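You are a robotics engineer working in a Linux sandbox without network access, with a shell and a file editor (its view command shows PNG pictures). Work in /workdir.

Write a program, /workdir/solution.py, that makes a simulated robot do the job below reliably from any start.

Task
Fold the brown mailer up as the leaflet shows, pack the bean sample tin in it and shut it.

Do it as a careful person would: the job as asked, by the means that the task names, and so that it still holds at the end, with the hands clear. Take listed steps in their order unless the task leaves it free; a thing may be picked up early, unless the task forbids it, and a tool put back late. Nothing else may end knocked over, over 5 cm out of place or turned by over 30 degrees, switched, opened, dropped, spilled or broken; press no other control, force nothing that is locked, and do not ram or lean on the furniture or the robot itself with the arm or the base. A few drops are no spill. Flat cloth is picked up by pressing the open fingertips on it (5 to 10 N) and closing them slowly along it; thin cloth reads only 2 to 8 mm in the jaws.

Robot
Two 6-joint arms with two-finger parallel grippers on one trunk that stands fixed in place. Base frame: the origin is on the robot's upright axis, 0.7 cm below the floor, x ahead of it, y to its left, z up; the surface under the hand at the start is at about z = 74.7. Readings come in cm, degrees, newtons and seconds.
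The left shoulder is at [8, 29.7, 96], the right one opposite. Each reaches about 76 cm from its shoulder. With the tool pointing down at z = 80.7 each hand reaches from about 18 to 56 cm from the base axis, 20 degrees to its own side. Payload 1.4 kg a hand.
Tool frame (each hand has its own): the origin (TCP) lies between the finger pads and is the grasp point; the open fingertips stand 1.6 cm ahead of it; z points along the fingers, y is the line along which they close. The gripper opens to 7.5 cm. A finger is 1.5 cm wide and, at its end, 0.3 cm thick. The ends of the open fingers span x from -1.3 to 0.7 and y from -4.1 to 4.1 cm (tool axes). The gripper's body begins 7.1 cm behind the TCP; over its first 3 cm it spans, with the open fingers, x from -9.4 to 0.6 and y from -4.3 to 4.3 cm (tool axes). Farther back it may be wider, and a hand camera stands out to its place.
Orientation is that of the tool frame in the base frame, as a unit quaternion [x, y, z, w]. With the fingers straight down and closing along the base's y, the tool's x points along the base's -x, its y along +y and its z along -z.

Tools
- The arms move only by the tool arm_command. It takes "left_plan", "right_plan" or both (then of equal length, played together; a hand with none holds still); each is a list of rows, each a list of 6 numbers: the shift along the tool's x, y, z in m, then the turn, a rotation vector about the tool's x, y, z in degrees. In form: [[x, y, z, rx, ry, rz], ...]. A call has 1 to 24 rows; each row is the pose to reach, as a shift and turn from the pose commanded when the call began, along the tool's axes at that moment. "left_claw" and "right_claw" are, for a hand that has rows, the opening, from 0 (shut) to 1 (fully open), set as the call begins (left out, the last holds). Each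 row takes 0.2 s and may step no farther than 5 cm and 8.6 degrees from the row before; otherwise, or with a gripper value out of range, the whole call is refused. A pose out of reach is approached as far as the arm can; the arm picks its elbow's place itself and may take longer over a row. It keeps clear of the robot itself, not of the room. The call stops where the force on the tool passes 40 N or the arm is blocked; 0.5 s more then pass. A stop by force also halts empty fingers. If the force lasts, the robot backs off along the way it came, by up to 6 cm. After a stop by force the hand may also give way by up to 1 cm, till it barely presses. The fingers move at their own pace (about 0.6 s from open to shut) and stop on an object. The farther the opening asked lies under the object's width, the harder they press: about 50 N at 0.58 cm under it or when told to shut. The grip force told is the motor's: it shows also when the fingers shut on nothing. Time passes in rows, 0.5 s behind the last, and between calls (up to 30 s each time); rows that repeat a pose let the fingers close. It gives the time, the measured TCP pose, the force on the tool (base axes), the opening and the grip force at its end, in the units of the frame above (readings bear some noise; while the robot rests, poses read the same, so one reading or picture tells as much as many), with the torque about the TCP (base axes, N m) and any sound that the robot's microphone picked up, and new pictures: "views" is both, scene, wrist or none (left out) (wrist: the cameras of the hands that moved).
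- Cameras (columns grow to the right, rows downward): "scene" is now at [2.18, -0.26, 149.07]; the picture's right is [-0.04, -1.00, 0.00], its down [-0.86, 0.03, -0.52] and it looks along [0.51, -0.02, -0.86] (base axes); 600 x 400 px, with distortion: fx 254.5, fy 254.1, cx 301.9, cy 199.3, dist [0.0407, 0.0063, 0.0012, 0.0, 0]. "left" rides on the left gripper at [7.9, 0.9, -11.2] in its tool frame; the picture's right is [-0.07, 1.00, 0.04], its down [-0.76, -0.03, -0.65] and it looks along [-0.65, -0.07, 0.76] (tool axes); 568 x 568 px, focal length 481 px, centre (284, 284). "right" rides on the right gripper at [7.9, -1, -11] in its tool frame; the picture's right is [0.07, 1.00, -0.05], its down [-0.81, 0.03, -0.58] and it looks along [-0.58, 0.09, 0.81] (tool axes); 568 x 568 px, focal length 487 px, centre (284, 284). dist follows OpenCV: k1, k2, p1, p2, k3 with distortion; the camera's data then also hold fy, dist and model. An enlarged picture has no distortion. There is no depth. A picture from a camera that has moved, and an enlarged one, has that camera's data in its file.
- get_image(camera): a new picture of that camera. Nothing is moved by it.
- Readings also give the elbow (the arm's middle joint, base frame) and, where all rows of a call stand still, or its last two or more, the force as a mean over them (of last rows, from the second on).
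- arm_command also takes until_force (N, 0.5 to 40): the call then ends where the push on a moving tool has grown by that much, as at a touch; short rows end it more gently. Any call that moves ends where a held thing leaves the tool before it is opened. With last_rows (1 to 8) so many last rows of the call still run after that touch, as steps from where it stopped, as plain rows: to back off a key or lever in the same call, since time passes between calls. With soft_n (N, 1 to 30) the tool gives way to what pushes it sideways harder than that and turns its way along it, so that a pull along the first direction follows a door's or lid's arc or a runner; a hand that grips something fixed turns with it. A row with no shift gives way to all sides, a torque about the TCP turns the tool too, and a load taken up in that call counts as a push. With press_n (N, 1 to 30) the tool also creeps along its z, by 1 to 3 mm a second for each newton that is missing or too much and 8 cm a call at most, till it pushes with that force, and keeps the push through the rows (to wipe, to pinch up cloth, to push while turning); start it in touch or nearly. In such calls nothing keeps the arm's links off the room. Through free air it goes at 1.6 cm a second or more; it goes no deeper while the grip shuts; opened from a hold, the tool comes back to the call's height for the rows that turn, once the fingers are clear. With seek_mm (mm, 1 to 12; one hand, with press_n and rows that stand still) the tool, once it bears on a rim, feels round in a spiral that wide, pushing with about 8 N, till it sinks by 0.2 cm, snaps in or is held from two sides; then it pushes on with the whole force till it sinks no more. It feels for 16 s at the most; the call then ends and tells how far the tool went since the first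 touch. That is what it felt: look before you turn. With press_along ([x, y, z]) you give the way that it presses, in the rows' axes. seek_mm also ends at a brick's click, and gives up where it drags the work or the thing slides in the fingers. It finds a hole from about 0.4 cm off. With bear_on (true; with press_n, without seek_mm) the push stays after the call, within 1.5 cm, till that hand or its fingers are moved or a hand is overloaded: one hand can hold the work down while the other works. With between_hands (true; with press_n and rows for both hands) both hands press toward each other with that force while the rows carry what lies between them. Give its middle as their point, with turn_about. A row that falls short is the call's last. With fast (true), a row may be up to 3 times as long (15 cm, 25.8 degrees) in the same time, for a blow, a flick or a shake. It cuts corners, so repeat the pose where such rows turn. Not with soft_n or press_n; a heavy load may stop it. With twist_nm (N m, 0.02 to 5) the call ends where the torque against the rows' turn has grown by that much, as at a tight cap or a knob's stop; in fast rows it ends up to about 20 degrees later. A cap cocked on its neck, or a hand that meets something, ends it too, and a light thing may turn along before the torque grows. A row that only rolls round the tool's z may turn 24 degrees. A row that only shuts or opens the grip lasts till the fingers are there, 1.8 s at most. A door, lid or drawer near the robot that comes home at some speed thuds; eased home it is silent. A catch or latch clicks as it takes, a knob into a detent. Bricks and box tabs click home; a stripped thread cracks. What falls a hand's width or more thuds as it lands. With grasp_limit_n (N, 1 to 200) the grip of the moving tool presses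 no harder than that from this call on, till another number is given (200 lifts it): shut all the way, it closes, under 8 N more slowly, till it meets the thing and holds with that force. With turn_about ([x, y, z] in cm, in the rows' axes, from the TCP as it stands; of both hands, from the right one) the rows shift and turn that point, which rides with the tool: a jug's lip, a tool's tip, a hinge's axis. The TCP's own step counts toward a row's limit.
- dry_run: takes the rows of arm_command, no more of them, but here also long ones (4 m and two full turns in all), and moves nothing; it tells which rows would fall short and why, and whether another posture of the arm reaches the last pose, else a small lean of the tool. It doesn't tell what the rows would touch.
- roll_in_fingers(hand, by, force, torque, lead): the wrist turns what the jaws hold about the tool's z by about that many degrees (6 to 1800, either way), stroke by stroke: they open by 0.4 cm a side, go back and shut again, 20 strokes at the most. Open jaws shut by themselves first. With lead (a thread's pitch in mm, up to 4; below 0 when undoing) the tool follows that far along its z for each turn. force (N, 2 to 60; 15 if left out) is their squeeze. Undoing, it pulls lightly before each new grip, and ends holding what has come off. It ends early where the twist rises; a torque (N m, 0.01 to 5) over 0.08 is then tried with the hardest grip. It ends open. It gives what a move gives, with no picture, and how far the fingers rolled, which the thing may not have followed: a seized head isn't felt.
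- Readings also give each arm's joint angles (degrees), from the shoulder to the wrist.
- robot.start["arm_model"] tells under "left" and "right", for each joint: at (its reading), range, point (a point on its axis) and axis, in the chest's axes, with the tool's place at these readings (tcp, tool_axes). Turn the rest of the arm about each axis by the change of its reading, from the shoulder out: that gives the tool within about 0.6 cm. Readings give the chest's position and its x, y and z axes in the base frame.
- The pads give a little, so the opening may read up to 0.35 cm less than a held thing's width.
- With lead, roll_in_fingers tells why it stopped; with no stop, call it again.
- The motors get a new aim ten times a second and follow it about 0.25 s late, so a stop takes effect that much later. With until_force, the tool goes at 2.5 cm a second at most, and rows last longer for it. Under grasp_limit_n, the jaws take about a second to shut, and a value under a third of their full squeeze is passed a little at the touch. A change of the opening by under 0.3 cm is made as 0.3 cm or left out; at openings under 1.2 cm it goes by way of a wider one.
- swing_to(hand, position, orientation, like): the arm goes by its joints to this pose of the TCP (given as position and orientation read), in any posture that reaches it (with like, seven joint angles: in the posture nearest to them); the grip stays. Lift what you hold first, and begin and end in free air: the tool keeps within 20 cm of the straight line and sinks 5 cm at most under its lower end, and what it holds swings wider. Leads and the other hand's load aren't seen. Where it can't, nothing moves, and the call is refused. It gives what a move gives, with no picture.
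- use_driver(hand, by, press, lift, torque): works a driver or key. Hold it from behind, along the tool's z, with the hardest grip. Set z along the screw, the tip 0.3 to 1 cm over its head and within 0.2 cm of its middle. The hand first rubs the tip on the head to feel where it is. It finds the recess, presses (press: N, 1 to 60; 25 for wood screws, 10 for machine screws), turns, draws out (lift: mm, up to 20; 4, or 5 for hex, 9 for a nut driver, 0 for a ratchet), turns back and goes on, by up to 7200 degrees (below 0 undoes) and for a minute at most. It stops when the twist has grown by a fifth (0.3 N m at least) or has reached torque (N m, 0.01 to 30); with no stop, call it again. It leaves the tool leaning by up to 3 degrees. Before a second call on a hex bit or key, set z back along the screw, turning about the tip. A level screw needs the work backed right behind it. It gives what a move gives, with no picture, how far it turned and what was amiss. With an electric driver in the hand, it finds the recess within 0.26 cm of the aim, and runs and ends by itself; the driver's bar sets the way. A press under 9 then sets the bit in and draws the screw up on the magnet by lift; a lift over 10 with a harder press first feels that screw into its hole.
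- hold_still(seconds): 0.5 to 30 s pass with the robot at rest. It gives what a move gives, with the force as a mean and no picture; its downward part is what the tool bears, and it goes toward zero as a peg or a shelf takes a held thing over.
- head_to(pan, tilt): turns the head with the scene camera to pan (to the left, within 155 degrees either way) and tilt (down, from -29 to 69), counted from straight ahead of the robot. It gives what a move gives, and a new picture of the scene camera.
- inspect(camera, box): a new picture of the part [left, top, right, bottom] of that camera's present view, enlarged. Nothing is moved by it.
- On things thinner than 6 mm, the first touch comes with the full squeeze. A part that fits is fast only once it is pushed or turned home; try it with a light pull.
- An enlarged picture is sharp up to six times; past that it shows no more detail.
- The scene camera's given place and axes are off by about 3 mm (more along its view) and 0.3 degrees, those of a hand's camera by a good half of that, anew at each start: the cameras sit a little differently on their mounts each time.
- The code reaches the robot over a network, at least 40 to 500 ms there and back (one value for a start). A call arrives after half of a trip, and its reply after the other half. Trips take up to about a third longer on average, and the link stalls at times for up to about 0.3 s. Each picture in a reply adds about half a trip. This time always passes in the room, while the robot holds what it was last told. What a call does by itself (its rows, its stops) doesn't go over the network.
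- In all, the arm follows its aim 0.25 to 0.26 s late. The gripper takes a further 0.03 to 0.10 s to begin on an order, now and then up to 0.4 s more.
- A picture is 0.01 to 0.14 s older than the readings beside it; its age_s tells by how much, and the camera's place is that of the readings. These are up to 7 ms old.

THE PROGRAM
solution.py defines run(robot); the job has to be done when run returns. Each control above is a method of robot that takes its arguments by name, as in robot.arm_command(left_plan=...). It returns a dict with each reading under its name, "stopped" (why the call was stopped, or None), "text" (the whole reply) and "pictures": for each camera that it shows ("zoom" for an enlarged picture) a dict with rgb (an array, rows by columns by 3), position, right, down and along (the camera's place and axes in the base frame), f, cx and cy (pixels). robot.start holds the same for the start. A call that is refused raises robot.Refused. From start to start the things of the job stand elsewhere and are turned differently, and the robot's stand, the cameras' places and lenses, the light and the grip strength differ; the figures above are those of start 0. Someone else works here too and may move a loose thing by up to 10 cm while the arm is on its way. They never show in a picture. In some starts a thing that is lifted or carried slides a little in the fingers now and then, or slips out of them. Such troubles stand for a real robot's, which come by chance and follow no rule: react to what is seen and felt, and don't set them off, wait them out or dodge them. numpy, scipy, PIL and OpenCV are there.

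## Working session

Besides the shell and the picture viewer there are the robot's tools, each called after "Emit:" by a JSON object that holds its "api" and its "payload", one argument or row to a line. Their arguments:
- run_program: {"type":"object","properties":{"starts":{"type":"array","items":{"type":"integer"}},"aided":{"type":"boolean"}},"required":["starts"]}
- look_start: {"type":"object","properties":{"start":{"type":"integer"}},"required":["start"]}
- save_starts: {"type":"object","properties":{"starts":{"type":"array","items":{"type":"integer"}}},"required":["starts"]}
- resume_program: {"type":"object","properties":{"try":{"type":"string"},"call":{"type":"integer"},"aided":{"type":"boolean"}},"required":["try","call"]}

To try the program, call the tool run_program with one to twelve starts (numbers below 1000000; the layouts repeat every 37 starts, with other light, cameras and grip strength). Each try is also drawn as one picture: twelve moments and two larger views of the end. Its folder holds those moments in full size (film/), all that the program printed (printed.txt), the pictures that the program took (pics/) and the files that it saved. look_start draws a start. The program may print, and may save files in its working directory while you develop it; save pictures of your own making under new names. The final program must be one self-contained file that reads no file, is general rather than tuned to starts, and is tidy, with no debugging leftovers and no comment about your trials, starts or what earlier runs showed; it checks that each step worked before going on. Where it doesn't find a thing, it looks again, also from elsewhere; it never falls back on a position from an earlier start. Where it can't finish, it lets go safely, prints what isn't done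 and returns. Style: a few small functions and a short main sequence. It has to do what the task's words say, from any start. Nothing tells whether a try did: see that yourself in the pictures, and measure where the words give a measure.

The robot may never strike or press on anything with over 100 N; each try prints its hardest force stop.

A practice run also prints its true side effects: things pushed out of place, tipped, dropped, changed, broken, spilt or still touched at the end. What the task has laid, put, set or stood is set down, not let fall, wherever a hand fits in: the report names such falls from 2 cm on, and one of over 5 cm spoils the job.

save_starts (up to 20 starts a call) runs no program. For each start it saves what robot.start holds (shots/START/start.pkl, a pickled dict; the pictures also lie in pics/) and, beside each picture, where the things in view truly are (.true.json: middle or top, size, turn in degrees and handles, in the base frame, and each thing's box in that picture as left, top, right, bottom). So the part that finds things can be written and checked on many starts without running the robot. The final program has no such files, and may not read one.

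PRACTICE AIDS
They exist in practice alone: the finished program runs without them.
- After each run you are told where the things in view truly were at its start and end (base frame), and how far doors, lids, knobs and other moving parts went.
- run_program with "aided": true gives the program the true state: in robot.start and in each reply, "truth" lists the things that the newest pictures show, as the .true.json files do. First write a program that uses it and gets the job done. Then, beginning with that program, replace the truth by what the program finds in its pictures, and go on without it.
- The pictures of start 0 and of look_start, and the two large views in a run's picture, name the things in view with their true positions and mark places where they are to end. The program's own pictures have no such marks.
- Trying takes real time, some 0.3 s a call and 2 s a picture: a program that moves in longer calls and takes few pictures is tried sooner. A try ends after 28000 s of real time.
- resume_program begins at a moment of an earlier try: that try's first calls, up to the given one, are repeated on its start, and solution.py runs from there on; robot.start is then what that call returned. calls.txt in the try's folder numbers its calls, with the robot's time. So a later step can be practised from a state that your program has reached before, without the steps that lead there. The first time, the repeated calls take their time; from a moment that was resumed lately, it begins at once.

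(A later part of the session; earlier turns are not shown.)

```bash
cd /workdir && cat m7_steps.py m8_shut.py
```

```text
# ---------------------------------------------------------------- front wall and back wall

def settled(angle):
    """Where a crease comes to rest after it was folded so far."""
    return .55 * angle - 3


def overfold(bench, name, usual):
    """How far to fold a crease so that it rests square: as usual, or by as much more as it fell short before."""
    bench.tops[name] = min(176, bench.tops[name] + (89 - bench.mailer.folds[name]) / .6 * (bench.mailer.folds[name] > 65)
                           if name in bench.tops else usual)
    return bench.tops[name]


def wedge(bench, arm, entry, way):
    """Slide the leaning fingers under a lifted flap as far as its root, and lift what it hangs on."""
    reach(bench, arm, shifted(entry, 2 * Z - .5 * U))
    stroke(bench, arm, [shifted(entry, NIL, -Z), shifted(between(entry, way[0], 5)[1], NIL, 3 * U - Z),
                        shifted(way[0], NIL, 4 * U - Z)], .7)
    note(bench, 'under', arm)
    follow(bench, arm, [shifted(pose, NIL, pose.force + (1 + .5 * pose.force[2]) * U) for pose in way[1:]], V + Z)
    note(bench, 'lifted', arm)


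def lift_ear(bench):
    edge = Edge('left front ear', (-16.65, -9.3), axes(slant(0, 5), -V), 7, 1.5)
    hold(bench, bench.right, product((2, 4, 6), (-2, 0, 2)), [prying(bench.mailer, edge, a) for a in range(0, 70, 10)], 24)
    bench.mailer.folds[edge.panel] = settled(pry(bench, bench.left, edge, 55))


def lift_front(bench):
    R = turn(-10 * Z) @ axes(slant(-54, 3), -V)
    way = [pushing(bench.mailer, 'front', a, (-9.6, -11.3, -min(.5, a / 20)), turn(-.5 * min(a, 56) * U) @ R, 7 * min(1, a / 14))
           for a in (*range(0, 65, 8), 64)]
    hold(bench, bench.right, product((0, 2), (0, 2)), way, 24, bench.mailer.swept('front', 75))
    wedge(bench, bench.left, shifted(way[0], -7.5 * U), way)
    stroke(bench, bench.left, eased(way[:2:-1]) + [shifted(way[2], NIL), shifted(way[2], -8 * U)])
    bench.mailer.folds['front'] = settled(70)


def front_grip(arm, angle, lean=20):
    """The pose that pinches the front wall and holds it at this angle, and the mailer down by it."""
    R = turn((90 - angle) * U)
    return Pose(R @ [(lean / 9 - 9) * arm.side, 0, 3] - HALF_DEPTH * V, R @ axes(slant(-lean * arm.side), -arm.side * U), -16 * Z)


def to_front(bench, arm, lean):
    """The way to the front wall, as it leans: above it, with the open fingers round it, and pinching it."""
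    rest = bench.mailer.folds['front']
    angle = np.clip(rest + 18, 60, 90)
    grip = shifted(front_grip(arm, angle, lean), NIL)
    around = shifted(grip, max(0, WALL * sin(angle - rest) - 1.3) * turn((90 - angle) * U) @ -V)
    return [shifted(around, -3.5 * grip.R[:, 2] + 2 * Z + V), shifted(around, -3.5 * grip.R[:, 2]), around, grip]


def take_front(bench, arm, lean=20):
    above, *down, grip = to_front(bench, arm, lean)
    reach(bench, arm, above, 5)
    stroke(bench, arm, down)
    note(bench, 'around', arm)
    pinch(bench, arm, grip, CARD)


def tipped(pose, pivot, by, force=NIL):
    return Pose(pivot + (pose.p - pivot) @ turn(by).T, turn(by) @ pose.R, turn(by) @ force)


def crease_back(bench):
    """Hold the back wall flat and tilt the base up by the front wall, so that afterwards the lid stays lifted."""
    def tilting(lean):
        return [tipped(front_grip(arm, 60 - tilt / 2.2, lean), HALF_DEPTH * V, -tilt * U, min(2.4, tilt / 5) * Z)
                for tilt in range(0, 85, 12)]
    mailer, arm = bench.mailer, bench.left
    lean = first_good((30, 38, 22, 45, 14), lambda lean: leeway(bench, arm, to_front(bench, arm, lean) + tilting(lean)))
    way = tilting(lean)
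    card = Pose(np.vstack([mailer.folded(name, COVER[name]) for name in set(PANELS) - set(family('back'))]), np.eye(3))
    swept = np.vstack([mailer.world(tipped(card, HALF_DEPTH * V, -tilt * U).p) for tilt in (50, 70, 88)])
    hold(bench, bench.right, product((6, 8.5), (9, 10)), way, 18, np.insert(swept, 3, CARD, 1))
    take_front(bench, arm, lean)
    follow(bench, arm, way[1:])
    note(bench, 'top', arm)
    stroke(bench, arm, [shifted(pose, NIL) for pose in way[:2:-1]], 2)
    let_go(bench)
    mailer.folds['back'] = 33
    withdraw(bench, bench.right, 8 * Z + 6 * U)
    bench.park(bench.right)
    stroke(bench, arm, [shifted(pose, NIL) for pose in way[2::-1]], 2)
    stroke(bench, arm, [shifted(front_grip(arm, angle, lean), NIL, -8 * Z) for angle in (60, 75, 90, 75, 60)])
    stroke(bench, arm, way[:1], gap=4)
    withdraw(bench, arm, -3.5 * way[0].R[:, 2], 3 * Z + V)
    mailer.folds['front'] = settled(90)


def raise_back(bench):
    arm = bench.right if bench.mailer.place[1] < 2 or bench.inland(bench.mailer.world(15 * U)) < 2.5 else bench.left
    plan = plan_sweep(bench, arm, 'back', (-12 * arm.side, 19.5, 0), 138, 2.7, 'lid', {'lid': 2.5})
    hold(bench, bench.other(arm), [(u * arm.side, 0) for u in (15, 16.5, 19)], plan.way, 26, bench.mailer.swept('back', 155))
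    sweep(bench, arm, plan, 72)


# ---------------------------------------------------------------- ears and side walls

FINGER_EDGE, NOTCH_PUSH = np.array([-3.1, 0, -3.2]), U / 6 - Z


def pinch_front(bench, arm):
    """Hold the front wall upright, and the mailer down by it."""
    take_front(bench, arm)
    stroke(bench, arm, [front_grip(arm, 90)])
    bench.holder, bench.grip, bench.held, bench.mailer.folds['front'] = arm, front_grip(arm, 90), 'front', 90
    note(bench, 'upright', arm)


def fold_ear(bench, arm, wall):
    name, spot = f'{arm.name} {wall} ear', (-14.5 * arm.side, 9.1 if wall == 'back' else -9.6, 0)
    sweep(bench, arm, plan_sweep(bench, arm, name, spot, overfold(bench, name, 165), 2.2, give={'back': .9} if wall == 'back' else None), 88)


def hold_ears(bench, arm):
    """Lay the fingers' slanted edges in the notch between the left ears, and so hold both long walls upright."""
    mailer, R = bench.mailer, turn(-10 * Z) @ axes(slant(-36, 12), U)

    def bearing(back, spot, force):
        point = mailer.bent('back', back).folded('left back ear', np.array([*spot, CARD / 2]))
        return Pose(point - 1.5 * V - R @ FINGER_EDGE, R, force * NOTCH_PUSH)
    way = [bearing(back, (-13.7, 12.5), push) for back, push in zip(np.linspace(mailer.folds['back'], 92, 4), (3, 5, 7, 9))]
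    grip = bearing(92, (-15.3, 11.9), 22)
    reach(bench, arm, shifted(way[0], 3.5 * Z - 3 * V - 2 * U), 1.2)
    bench.grip = front_grip(bench.holder, 93)
    stroke(bench, arm, [shifted(way[0], 1.2 * Z)])
    arm.contact = FINGER_EDGE
    for pose in way + [shifted(grip, NIL, push * NOTCH_PUSH + along * V) for push, along in ((12, -5), (18, -7), (18, 8), (22, 0))]:
        stroke(bench, arm, [pose], .5)
        note(bench, 'notch', arm)
    let_go(bench, True)
    bench.holder, bench.grip, bench.held = arm, grip._replace(p=mailer.local(arm.pose().p)), 'ears'
    mailer.folds.update(front=90, back=90)
    note(bench, 'alone', arm)


def lean_lid(bench):
    """Bend the lid back a little, so that its wings are out of the inner walls' way."""
    sweep(bench, bench.right, plan_sweep(bench, bench.right, 'lid', (1, 24.5, CARD), -22, 2.4), -9)


def pinch_side(bench, arm):
    """Hold the mailer down by its finished right wall."""
    grip = tip((10.5, -1.3, 2.5), slant(0, 20), -V, -18 * Z)
    reach(bench, arm, shifted(grip, -7 * grip.R[:, 2]), 4)
    stroke(bench, arm, [shifted(grip, NIL)])
    pinch(bench, arm, shifted(grip, NIL), 1)
    stroke(bench, arm, [grip])
    bench.holder, bench.grip, bench.held = arm, grip, 'side'
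    note(bench, 'side %.2f' % arm.gap, arm)


def raise_side(bench, arm):
    """Tip the mailer up by the wall that is held, put the fingers under the side's flap, and fold that up."""
    s, mailer, holder, (outer, strip, inner) = -arm.side, bench.mailer, bench.holder, family(arm.name + ' outer')
    R, before = axes(slant(52 * s, 15), -V), holder.pose().p
    level = front_grip(holder, 90) if bench.held == 'front' else bench.grip
    way = [touching(mailer.bent(outer, wall).bent(inner, mailer.folds[inner] + 14), inner, (21 * s, -2, 0), R, 1.7)[0]
           for wall in np.linspace(12, 90, 8)]
    reach(bench, arm, shifted(way[0], 6 * s * U + Z))
    bench.grip = shifted(tipped(level, level.p, -8 * s * V), 2.5 * Z, Z)
    stroke(bench, arm, [shifted(way[0], 6 * s * U), shifted(way[0], NIL)], .7)
    note(bench, 'under', arm)
    for bench.grip in shifted(level, NIL, -2 * Z), level:
        stroke(bench, arm, way[:1], .7)
    mailer.place[:2] += (holder.pose().p - before)[:2]
    note(bench, 'lowered', arm)
    if bench.held == 'front':
        bench.grip, mailer.folds['front'] = front_grip(holder, 82), 82
    follow(bench, arm, way[1:])
    note(bench, 'top', arm)
    stroke(bench, arm, [shifted(pose, NIL) for pose in way[:1:-1]] + [shifted(way[1], 5 * s * U)], 1.5)
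    mailer.folds[outer] = settled(90)


PALM_EDGE = np.array([.3, 0, -8.7])


def straddling(mailer, arm, wall, top, lean, spot=(19.7, -2), gap=4.2):
    """The pose with one finger on this spot of the inner wall and the other outside, and that finger's place."""
    s, (outer, strip, inner) = -arm.side, family(arm.name + ' outer')
    state = mailer.bent(outer, wall).bent(strip, top).bent(inner, mailer.folds[inner] + 10 * (top > mailer.folds[strip] + 4))
    finger = state.folded(inner, np.array([spot[0] * s, spot[1], -.1]))
    return tip(finger + gap / 2 * (s * cos(lean) * U - sin(lean) * Z), slant(lean * s, 24)), finger


def creasing(mailer, arm, wall, top, lean, moments, *where):
    """The straddling pose whose push gives these moments at the outer wall's foot and at its top."""
    pose, finger = straddling(mailer, arm, wall, top, lean, *where)
    outer, strip, _ = family(arm.name + ' outer')
    levers = [np.cross(arm.side * V, finger - mailer.bent(outer, wall).folded(name, PANELS[name].hinge)) for name in (outer, strip)]
    return shifted(pose, NIL, np.linalg.solve([*levers, V], [*moments, 0]))


def crease_top(bench, arm):
    """Stand the outer wall up, bend its top crease over the ears, and fold that further while the wall leans out."""
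    s, mailer, (outer, strip, _) = -arm.side, bench.mailer, family(arm.name + ' outer')
    rest = mailer.folds[outer]
    way = [shifted(straddling(mailer, arm, wall, mailer.folds[strip] + 2, 50)[0], NIL,
                   np.interp(wall, [rest, 90], [0, 2.5]) * mailer.bent(outer, wall).ways(outer)[1])
           for wall in np.linspace(max(26, rest - 12), 90, 7)]
    over = [shifted(straddling(mailer, arm, 90, top, lean)[0], NIL, -force * (s * cos(dip) * U + sin(dip) * Z))
            for top, lean, dip, force in ((8, 50, 22, 5), (22, 48, 36, 8), (45, 45, 56, 8.5), (64, 38, 72, 9))]
    reach(bench, arm, shifted(way[0], 6 * s * U), 4.2)
    stroke(bench, arm, way[:1])
    follow(bench, arm, way[1:] + way[-1:])
    note(bench, 'up', arm)
    for pose in over:
        stroke(bench, arm, [pose], .3)
        if norm(mailer.local(arm.pose().p) - pose.p) > 2.3:
            raise Failed('the finger slid off the inner wall')
    note(bench, 'over', arm)
    follow(bench, arm, [creasing(mailer, arm, wall, top, 30, (foot, 23)) for wall, top, foot in
                        ((82, 80, 8), (72, 90, -3), (60, 100, -12), (48, 107, -16))], U)
    note(bench, 'out', arm)
    stroke(bench, arm, [creasing(mailer, arm, 50, top, 30, (0, moment)) for top, moment in ((85, 10), (60, 0), (35, 0))])
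    mailer.folds.update({outer: 49, strip: settled(108)})
    note(bench, 'creased', arm)


def astride(arm):
    """The pose with a finger on either side of a double wall and the palm just over it."""
    return tip((-10.5 * arm.side, 2.5, 1.8), slant(0, 48), -V)


def roll_side(bench, arm):
    """Roll the inner wall over the ears and down into the box."""
    s, mailer = -arm.side, bench.mailer
    rest, strip, _ = (mailer.folds[name] for name in family(arm.name + ' outer'))
    way = [creasing(mailer, arm, wall, top, lean, moments, (21.5, -1), 5.8) for wall, top, lean, *moments in
           ((rest, strip - 20, 30, 0, 0), (rest, strip, 30, 0, 0), (60, strip + 6, 30, 7, 3), (75, strip + 10, 28, 17, 5),
            (90, 68, 25, 28, 9), (90, 80, 18, 34, 26))]
    stroke(bench, arm, way[:1], gap=5.8)
    follow(bench, arm, way[1:], U)
    note(bench, 'home', arm)
    stroke(bench, arm, [tip((9.3 * s, -.5, 3.5), slant(0, 26), -V, -3 * Z)], .4)
    note(bench, 'down', arm)
    stroke(bench, arm, [shifted(astride(arm), -.7 * s * U)], .5, gap=4.4)
    note(bench, 'around', arm)


def squeeze_side(bench, arm):
    """Squeeze the double wall, bear on it with the palm, and ease the fingers till the tabs drop into their slots."""
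    pressing, clicks = shifted(astride(arm), -.6 * Z, -20 * Z), bench.clicks
    stroke(bench, arm, [astride(arm)] * 4, gap=.6, grasp_limit_n=200)
    note(bench, 'shut %.2f' % arm.gap, arm)
    arm.contact = PALM_EDGE
    for gap, push in (1.02, 15), (1.09, 14), (.95, 13), (1.05, 12), (1.14, 11), (.98, 10), (.91, 10), (1.05, 16):
        if bench.held == 'ears':
            bench.grip = bench.grip._replace(force=push * NOTCH_PUSH)
        stroke(bench, arm, [pressing] * 2, gap=.6)
        stroke(bench, arm, [pressing] * 7, gap=gap)
        state(bench, 'cycle', arm)
        if bench.clicks > clicks:
            stroke(bench, arm, [pressing] * 4, gap=1.5)
            bench.locked |= {'front', 'back', arm.name + ' front ear', arm.name + ' back ear', *family(arm.name + ' outer')}
            break
    stroke(bench, arm, [astride(arm)])
    stroke(bench, arm, [astride(arm)], gap=3)
    withdraw(bench, arm, 6 * Z - 3 * V)
    state(bench, 'off', arm)
    bench.mailer.folds.update(dict.fromkeys({*family(arm.name + ' outer'), *bench.locked}, 90))


# ---------------------------------------------------------------- the tin

def tin_grip(bench):
    """The ease with which the right hand can take the tin, its lean, and its pose."""
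    things = np.vstack([bench.fence, bench.mailer.balls()])

    def option(tilt, lean, flip):
        pose = Pose(bench.tin[:3] + (1 + abs(tilt) / 40) * Z,
                    turn((bench.tin[3] + flip) * Z) @ turn(tilt * U) @ axes(slant(lean), U))
        margin = min(bench.right.angles_for(shifted(pose, up * Z))[1] for up in (0, 6))
        return min(margin / 8, ball_gap(bench.right.balls(pose, 7.5), things) / 1.5), lean, pose
    return first_good((option(*each) for each in product((0, 8, -8, 15, -15), (15, 8, 22), (0, 180))), lambda found: found[0])


def take_tin(bench, arm, take):
    bench.travel(arm, shifted(take, 6 * Z), 7.5)
    pic = bench.robot.get_image(camera=arm.name)['pictures'][arm.name]
    seen = fit_tin(true_picture(arm, pic), bench.tin)
    print('  tin', bench.tin, seen)
    if seen is None or norm(seen[:2] - bench.tin[:2]) > .9 or abs(sin(seen[3] - bench.tin[3])) > .15:
        raise Failed('the tin is not where it was')
    take = shifted(take, (seen - bench.tin)[:3] * .7)
    if not (bench.move({arm: [take]}, 1.) and bench.move({arm: [take] * 8}, gap=0, grasp_limit_n=45)
            and abs(arm.gap - TIN[1]) < .5):
        raise Failed('the tin is not in the fingers')
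    balls, bench.tin = tin_balls(bench.tin), None
    arm.load = np.column_stack([(balls[:, :3] - take.p) @ take.R, balls[:, 3]])
    if not bench.move({arm: [shifted(take, 6 * Z)]}, 1.):
        raise Failed('the tin slipped')


def pack_tin(bench):
    arm, (ease, lean, take) = bench.right, tin_grip(bench)
    if ease < .7:
        return slide_tin(bench, bench.mailer.footprint() + [0, 0, 0, 3])
    put = Pose(np.array([-1, 0, 1.6]), turn(7 * U) @ axes(slant(lean), U))
    take_tin(bench, arm, take)
    reach(bench, arm, shifted(put, 8 * Z - V), None)
    stroke(bench, arm, [shifted(put, .7 * Z)])
    stroke(bench, arm, [shifted(put, NIL, -4 * Z)], .3)
    note(bench, 'put %.2f' % arm.gap, arm)
    arm.load = NOTHING
    stroke(bench, arm, [put] * 4, gap=6.3)
    stroke(bench, arm, [shifted(put, 8 * Z - V)], 1.5)


# ---------------------------------------------------------------- shutting

def fold_wing(bench, arm):
    s = -arm.side
    plan = plan_sweep(bench, arm, arm.name + ' wing', (13.9 * s, 18.6, 0), overfold(bench, arm.name + ' wing', 166), 3.5, give={'lid': 3.5})
    hold(bench, bench.other(arm), [(u * s, -.5, CARD + TIN[2]) for u in (-2, -4)], plan.way, 20,
         bench.mailer.swept(plan.name, 166))
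    sweep(bench, arm, plan, 88)


def hold_ridge(bench, arm):
    bear_down(bench, arm, tip((-10.1, 1.5, WALL + CARD), slant(-32, 10), -V, -25 * Z))
    bench.held = 'ridge'
    note(bench, 'ridge', arm)


def fold_tuck(bench):
    """Pinch the tuck flap by its right end and roll it forward."""
    def pinching(lid, tuck):
        state = mailer.bent('lid', lid).bent('tuck', tuck)
        return Pose(state.folded('tuck', np.array([6.8, 28.7, CARD / 2])), turn((lid + tuck) * U) @ axes(slant(70), U),
                    -np.interp(tuck - rest[1], [0, 20], [0, 2.4]) * state.ways('lid')[1])
    arm, mailer = bench.right, bench.mailer
    rest = mailer.folds['lid'], mailer.folds['tuck']
    way, end = [pinching(*angles) for angles in np.linspace(rest, (-10, 98), 8)], shifted(pinching(-5, 52), NIL)
    reach(bench, arm, shifted(way[0], -5 * way[0].R[:, 2]), 5)
    stroke(bench, arm, way[:1])
    pinch(bench, arm, way[0], CARD)
    stroke(bench, arm, way[1:] + way[-1:])
    note(bench, 'top', arm)
    stroke(bench, arm, [end])
    stroke(bench, arm, [end], gap=3)
    withdraw(bench, arm, -5 * end.R[:, 2])
    mailer.folds.update(lid=-5, tuck=settled(98))


def lower_lid(bench):
    sweep(bench, bench.right, plan_sweep(bench, bench.right, 'lid', (-1, 24.5, 0), 83, 2.4), 46)


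def tuck_in(bench):
    """Push the tuck flap in under the lid, and lead it down behind the front wall."""
    arm, mailer, R = bench.right, bench.mailer, axes(slant(18, 30), U)
    rest, tuck = mailer.folds['lid'], mailer.folds['tuck']
    path = [(rest - 8, tuck, 0, 0), (rest, tuck, 0, 0), (54, tuck + 12, 2, -.8), (56, 80, 3.5, -1), (57, 95, 5.2, -.5),
            (58, 106, 6, .5), (58, 111, 6, .7), (64, 111, 6, 1.3), (70, 110, 6, 2), (75, 108, 5.5, 2.5)]
    way = []
    for lid, tuck, push, drag in path:
        state = mailer.bent('lid', lid).bent('tuck', tuck)
        pose = touching(state, 'tuck', (-3.5, 30.3, 0), R, push)[0]
        way.append(shifted(pose, NIL, pose.force + drag * state.ways('tuck')[0]))
    reach(bench, arm, way[0])
    stroke(bench, arm, way[1:2], .6)
    follow(bench, arm, way[2:], V + Z)
    note(bench, 'in', arm)
    withdraw(bench, arm, 1.5 * Z - V, Z - 2 * V)
    mailer.folds.update(lid=75, tuck=99)


def press_lid(bench):
    way = [pushing(bench.mailer, 'lid', a, (0, 23, 0), axes(slant(0, 5), U - V), 0)
           for a in (bench.mailer.folds['lid'] - 12, bench.mailer.folds['lid'], 90)]
    reach(bench, bench.right, way[0])
    stroke(bench, bench.right, [way[1], shifted(way[2], NIL, -16 * Z)], .5)
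    note(bench, 'pressed', bench.right)
    withdraw(bench, bench.right, 4 * Z)
    bench.mailer.folds.update(lid=90, tuck=90)
```

```bash
cd /workdir && cat m9_main.py xd.py x6.py x7.py mk ft sub.py
```

```text
# ---------------------------------------------------------------- the job

def look(bench):
    """Take the free hands out of the way and see how the mailer stands."""
    bench.park(*(arm for arm in bench.arms if arm is not bench.holder))
    if bench.holder and not bench.held:
        let_go(bench)
        bench.park(*bench.arms)
    loose = [name for name in NAMES[1:] if name not in bench.locked]
    pic = bench.look_close(bench.mailer.world(3 * V + 5 * Z), 180)
    score = likeness(pic, np.vstack([arm.balls(arm.pose()) for arm in bench.arms]))
    bench.mailer = checked(bench, pic, fit_mailer(score, bench.mailer, loose))


def recover(bench):
    """Let go of everything, and take both hands away."""
    for _ in range(3):
        try:
            for arm in sorted(bench.arms, key=lambda arm: arm is bench.holder):
                if arm is bench.holder:
                    let_go(bench)
                elif bench.room(arm, arm.pose(), bench.things()) < 3:
                    bench.move({arm: [shifted(arm.pose(), -back * arm.pose().R[:, 2]) for back in (0, 0, 0, 6)]}, 1.5,
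                               gap=arm.gap + 1.5 * (arm.gap > .1))
                arm.load = NOTHING
            bench.park(*bench.arms)
            return
        except (Failed, bench.robot.Refused) as trouble:
            print('While letting go:', trouble)


def ensure(bench, aim, done, step, tries=3, check=look, needed=True):
    """Do a step and check it, again and again till its aim is reached."""
    for _ in range(tries):
        if done():
            return
        begin(bench, aim)
        try:
            step()
            check(bench)
        except (Failed, bench.robot.Refused) as trouble:
            print(f'Trying to {aim}: {trouble}')
            recover(bench)
            check(bench)
    if needed and not done():
        raise Failed(f'could not {aim}')


def astray(bench):
    return max(abs(bench.mailer.place - bench.station) / [.8, 1.2, 9, 2.2])


def straighten(bench):
    if astray(bench) > 2 + len(bench.locked) / 8 and not bench.held:
        drag_mailer(bench)
        look(bench)


def fold(bench, name, low, step, *args, high=125, held=None, unless=lambda: False, **options):
    def attempt():
        if held:
            holding(bench, *held)
        straighten(bench)
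        step(bench, *args)
    ensure(bench, f'fold the {name}', lambda: unless() or low < bench.mailer.folds[name] < high, attempt, **options)


def make_room(bench):
    survey(bench)
    for arm in bench.arms:
        calibrate(bench, arm, 5)
    bench.station = choose_station(bench)
    there = Mailer(bench.station)
    keep_out = np.vstack([*(Mailer(place).footprint()[::2] for place in blank_path(bench, bench.fence)[2:]),
                          there.footprint() + [0, 0, 0, 1.5], placed(there, RIGHT_HAND_ROOM)])
    print('station', bench.station, 'blank', bench.mailer.place, 'tin', bench.tin, 'edge %.0f %.0f' % (atan(*bench.edge[0][1::-1, 0]), bench.edge[1][0]))
    ensure(bench, 'slide the tin aside', lambda: ball_gap(tin_balls(bench.tin), keep_out) > -.5,
           lambda: slide_tin(bench, keep_out), 4, find_tin)
    ensure(bench, 'turn the blank to face the robot', lambda: astray(bench) < 1, lambda: drag_mailer(bench), 6, find_blank, False)
    find_blank(bench, 1.5)
    for arm in bench.arms:
        arm.views = []
        calibrate(bench, arm, 11)


def raise_walls(bench):
    def past(name, angle):
        return lambda: bench.mailer.folds[name] > angle
    fold(bench, 'left front ear', 22, lift_ear, unless=past('front', 14), tries=4)
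    fold(bench, 'front', 27, lift_front)
    fold(bench, 'back', 18, crease_back)
    fold(bench, 'back', 68, raise_back)


def holding(bench, arm, what):
    """See to it that this hand holds the front wall, the ears or the finished side."""
    def take():
        if what == 'ears':
            holding(bench, bench.right, 'front')
        elif bench.holder:
            let_go(bench)
            look(bench)
        straighten(bench)
        {'front': pinch_front, 'ears': hold_ears, 'side': pinch_side, 'ridge': hold_ridge}[what](bench, arm)
    ensure(bench, f'hold the {what}', lambda: (bench.holder, bench.held) == (arm, what), take, 2)


def lock_side(bench, arm, held):
    holding(bench, bench.other(arm), held)
    begin(bench, 'roll')
    if sum(bench.mailer.folds[name] for name in family(arm.name + ' outer')) < 235:
        crease_top(bench, arm)
        roll_side(bench, arm)
    else:
        reach(bench, arm, shifted(astride(arm), 7 * Z - 3 * V), 4.4)
        stroke(bench, arm, [astride(arm)])
    squeeze_side(bench, arm)
    let_go(bench)


def fold_right_side(bench):
    left, right = bench.arms
    for arm in right, left:
        for wall in 'back', 'front':
            fold(bench, f'{arm.name} {wall} ear', 70, fold_ear, arm, wall, held=(bench.other(arm), 'front'))
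        fold(bench, 'right outer', 32, raise_side, right, held=(left, 'front'))
    fold(bench, 'lid', -30, lean_lid, high=-4, held=(left, 'ears'))
    lock_side(bench, right, 'ears')


def fold_left_side(bench):
    left, right = bench.arms
    for wall in 'back', 'front':
        fold(bench, f'left {wall} ear', 70, fold_ear, left, wall, held=(right, 'side'))
    fold(bench, 'left outer', 32, raise_side, left, held=(right, 'side'))
    lock_side(bench, left, 'side')


def fold_sides(bench):
    ensure(bench, 'lock the right wall', lambda: 'right top' in bench.locked, lambda: fold_right_side(bench))
    ensure(bench, 'lock the left wall', lambda: 'left top' in bench.locked, lambda: fold_left_side(bench))


def pack(bench):
    def check(bench):
        look(bench)
        find_tin(bench)
    find_tin(bench)
    ensure(bench, 'pack the tin', lambda: norm(bench.mailer.local(bench.tin[:3])) < 5, lambda: pack_tin(bench), 7, check)
    bench.packed, bench.tin = bench.mailer.local(bench.tin[:3]), None


def shut(bench):
    for arm in bench.arms[::-1]:
        fold(bench, arm.name + ' wing', 80, fold_wing, arm)
    fold(bench, 'tuck', 38, fold_tuck, held=(bench.left, 'ridge'))
    fold(bench, 'lid', 30, lower_lid, held=(bench.left, 'ridge'))
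    fold(bench, 'tuck', 80, tuck_in, held=(bench.left, 'ridge'))
    recover(bench)
    fold(bench, 'lid', 85, press_lid)

# ---- dev helpers
import pickle, time, os
np.set_printoptions(precision=1, suppress=True, linewidth=200)
_take = Rig.take
def take(self, reply):
    for l in reply['text'].split('\n'):
        if not l.startswith(('t:', 'left_', 'right_', 'chest', 'head', 'stops so')) and 'joints allow' not in l and 'pics/' not in l: print('  >>', l[:130])
    track(self, reply.get('truth'))
    return _take(self, reply)
Rig.take = take
class Count:
    def __init__(s, robot, n=0): s.r, s.n, s.start, s.Refused = robot, n, robot.start, robot.Refused
    def __getattr__(s, k):
        def f(**kw):
            r = getattr(s.r, k)(**kw); s.n += 1; return r
        return f
def short(n): return n.replace('brown mailer', '').replace(' wall', '').replace('lid wing', 'wing').replace(' flap', '').strip()
def true_place(truth):
    T = {short(t['name']): t for t in truth}; m = T.get('')
    if m is None: return None
    A = [(0, 0)]; B = [m['centre'][:2]]
    for n in ('front', 'back', 'left outer', 'right outer'):
        if n in T: A += [PANELS[n].hinge[:2]]; B += [T[n]['pivot'][:2]]
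    A = np.array(A) @ [1, 1j]; B = np.array(B) @ [1, 1j]
    a = np.angle(((B - B.mean()) * np.conj(A - A.mean())).sum() + 10 * np.exp(1j * np.radians(m['yaw']))); o = B.mean() - A.mean() * np.exp(1j * a)
    return np.array([o.real, o.imag, m['centre'][2], np.degrees(a), m['tilt']])
SHOTS = []
USE_TRUTH = True
QUIET = True
def track(b, T):
    if not T: return
    if not hasattr(b, 'tf'): b.tf = dict.fromkeys(PANELS, 0.); b.tp = None; b.shown = dict(b.tf)
    b.fresh = set()
    for t in T:
        if 'now' in t and short(t['name']) in PANELS: b.tf[short(t['name'])] = t['now']; b.fresh.add(short(t['name']))
    p = true_place(T)
    if p is not None and (b.tp is None or len(b.fresh) > 4 or norm(p - b.tp) > .7): b.tp = p
def changes(b):
    o = ''
    for n, v in b.tf.items():
        if abs(v - b.shown[n]) > (.7 if n in ('front', 'back') and v > 84 else 2.5): o += '%s=%.0f ' % (sh(n), v); b.shown[n] = v
    return o
def sh(n): return n.replace('left ', 'L').replace('right ', 'R').replace(' ear', 'E')
_print = print
def print(*a, **k):
    with open('full.txt', 'a') as f: _print(*a, **k, file=f)
    if not QUIET or str(a[0]).startswith(('EXC', 'Trying', 'While', 'Not', 'END')): _print(*a, **k)
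def note(b, tag='', arm=None):
    if not hasattr(b, 'bias'): return
    o = ''
    if arm: o += '%s tip %s err %s m%d ' % (arm.name[0], b.mailer.local(arm.pose().p), b.mailer.local(arm.pose().p) - b.mailer.local(arm.goal.p), arm.angles_for(arm.goal)[1])
    d = b.tp[:4] + b.bias - b.mailer.place
    if norm(d[:3]) > .3 or abs(d[3]) > 1 or b.tp[4]: o += 'MOVED %s tilt %d ' % (d, b.tp[4])
    print('  ', b.robot.n, tag, o + changes(b))
def trace(b, arm, extra):
    if not hasattr(b, 'bias'): return
    keep = dict(b.shown); note(b, '~ x%s' % extra, arm); b.shown = keep
def checked(b, pic, seen):
    if not hasattr(b, 'bias'):
        SHOTS.append((b.robot.n, pic, None, None, np.vstack([a.balls(a.pose()) for a in b.arms]), b.mailer.place, dict(b.mailer.folds), set(b.locked)))
        print('  SEE', len(SHOTS) - 1, seen.place, ' '.join('%s=%.0f' % (sh(n), v) for n, v in seen.folds.items() if abs(v) > 4 and n not in b.locked)); return seen
    track(b, b.seen.get('truth')); tr = Mailer(b.tp[:4] + b.bias, b.tf); tr.place[2] = seen.place[2]
    SHOTS.append((b.robot.n, pic, tr.place.copy(), dict(b.tf), np.vstack([a.balls(a.pose()) for a in b.arms]), b.mailer.place, dict(b.mailer.folds), set(b.locked)))
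    print('  LOOK', len(SHOTS) - 1, 'moved', (tr.place - b.mailer.place)[[0, 1, 3]], changes(b), '| vision', (seen.place - tr.place)[[0, 1, 3]],
          ' '.join('%s %.0f/%.0f' % (sh(n), seen.folds[n], v) for n, v in b.tf.items() if abs(seen.folds[n] - v) > 4.5 and n not in b.locked))
    tr.folds.update(dict.fromkeys(b.locked, 90))
    return tr if USE_TRUTH else seen
AIMS = []
def begin(b, aim):
    AIMS.append(aim)
    if len(AIMS) > 46 or (AIMS[-3:] == [aim] * 3 and aim.startswith('fold')) or AIMS.count(aim) > 1 and aim.startswith('lock'): raise KeyError('dev stop at ' + aim)
    if hasattr(b, 'tf') and not hasattr(b, 'bias') and aim.startswith('fold'): b.bias = b.mailer.place - b.tp[:4]; print('bias', b.bias)
    print('##', b.robot.n, aim, '%.0fs' % (time.time() - T0)); save(b, 'c%d' % b.robot.n)
T0 = time.time()
def save(b, name):
    r = b.robot; b.robot = None; st = dict(b.__dict__); st['arms'] = [{**a.__dict__, 'views': []} for a in b.arms]; st['holder'] = b.holder and b.holder.name; st['seen'] = None; st['mailer'] = b.mailer.__dict__; del st['left'], st['right']
    pickle.dump((r.n, st), open(name + '.ck', 'wb')) if False else open(name + '.ck', 'wb').write(pickle.dumps((r.n, plain(st)))); b.robot = r
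def plain(x):
    if isinstance(x, Pose): return ('POSE', *x)
    if isinstance(x, dict): return {k: plain(v) for k, v in x.items()}
    if isinstance(x, list): return [plain(v) for v in x]
    return x
def restore(robot, *paths):
    def off(path):
        st = pickle.load(open('/workdir/runs/' + path + '.ck', 'rb'))[1]['reply']
        return sum(norm(np.subtract(st[k + '_position'], robot.start[k + '_position'])) for k in ('left', 'right')) + abs(st['t'] - robot.start['t']) / 5
    path = min(paths, key=off); print('from', path, off(path))
    n, st = pickle.load(open('/workdir/runs/' + path + '.ck', 'rb')); b = Bench(Count(robot, n))
    for a, d in zip(b.arms, st.pop('arms')): a.__dict__.update({k: Pose(*v[1:]) if isinstance(v, tuple) else v for k, v in d.items()})
    b.mailer.__dict__.update(st.pop('mailer')); del st['robot']; b.__dict__.update(st)
    if b.grip is not None: b.grip = Pose(*b.grip[1:]); b.holder = getattr(b, b.holder); b.held = b.held or ('front' if b.grip.p[1] < -5 else None)
    return b
def run(robot):
    try: main(robot)
    except Exception as e:
        import traceback; print('EXC', repr(e), [(f.name, f.lineno) for f in traceback.extract_tb(e.__traceback__)][1:])
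    print('END %.0fs' % (time.time() - T0)); robot.head_to(pan=-150, tilt=-25)
    pickle.dump(SHOTS, open('shots.pkl', 'wb')); pickle.dump(LOG, open('log.pkl', 'wb'))
_send = Rig.send
def send(self, commands, options):
    n = max(map(len, commands.values())); P = [commands.get(a, [a.command] * n) for a in self.arms]
    g = [ball_gap(self.left.balls(l), self.right.balls(r)) for l, r in zip(*P)]; k = int(np.argmin(g))
    if g[k] < 1:
        A, B = self.left.balls(P[0][k]), self.right.balls(P[1][k]); G = cdist(A[:, :3], B[:, :3]) - A[:, 3:] - B[:, 3]
        print('  ARMS %.1f' % g[k], *np.unravel_index(G.argmin(), G.shape))
    for a in commands:
        q, m = min((inverse(a.side, *c[:2]) for c in commands[a]), key=lambda t: t[1])
        if m < 1: print('  LIMIT', a.name, q)
    ok = _send(self, commands, options)
    for a in commands: LOG.append((a.side, ok, a.q, inverse(a.side, *commands[a][-1][:2])[0], commands[a][-1].force, self.reply[a.name + '_ft_force'], self.reply[a.name + '_torque'], a.pose().p - a.goal.p))
    return ok
LOG = []
Rig.send = send
def state(b,tag,arm):
    if hasattr(b,'tf'): print('  ',b.robot.n,tag,'%.2f'%arm.gap,' '.join('%s%.1f'%('' if n in b.fresh else '?',b.tf[n]) for n in ['front','back',*family(arm.name+' outer')]),'clicks',b.clicks)
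def main(robot):
    b=Bench(Count(robot));L,R=b.arms
    make_room(b);raise_walls(b);fold_sides(b);pack(b);shut(b)
_hr=hold_ridge
def hold_ridge(b,arm):
    _hr(b,arm); b.robot.get_image(camera='left')
def main(robot):
    bench=b=restore(robot,'094_start13/c608');left,right=b.arms
    shut(b)
    begin(b,'done')
#!/bin/sh
cd /workdir; cat m[1-9]_*.py xd.py "$@" > solution.py
#!/bin/sh
# ft run start [from-pattern] [to-pattern]; T=1 shows traces, VI=1 vision
sed -n "/${3:-bias\|^from}/,/${4:-^END}/p" /workdir/runs/$1_start$2/full.txt | grep -v '^EXC\|^END' | if [ -n "$T" ]; then cat; else grep -v '~ x'; fi | if [ -n "$VI" ]; then cat; else sed 's/| vision.*//'; fi | sed 's/out of reach, approached as far as the arm can//; s/  */ /g; s/\[ /[/g; s/\. / /g; s/\.\]/]/g; s/ \]/]/g; s/-0 /0 /g; s/ tilt 0//; s/fold the //; s/\([^0-9]\)0\./\1./g' | cut -c1-${W:-170}
def sub(f,a,b):
    s=open('/workdir/'+f).read();assert s.count(a)==1,(f,a,s.count(a));open('/workdir/'+f,'w').write(s.replace(a,b))
def cut(f,start,end,new):
    f='/workdir/'+f;s=open(f).read();a=s.index(start);b=s.index(end,a) if end else len(s);open(f,'w').write(s[:a]+new+s[b:])
```

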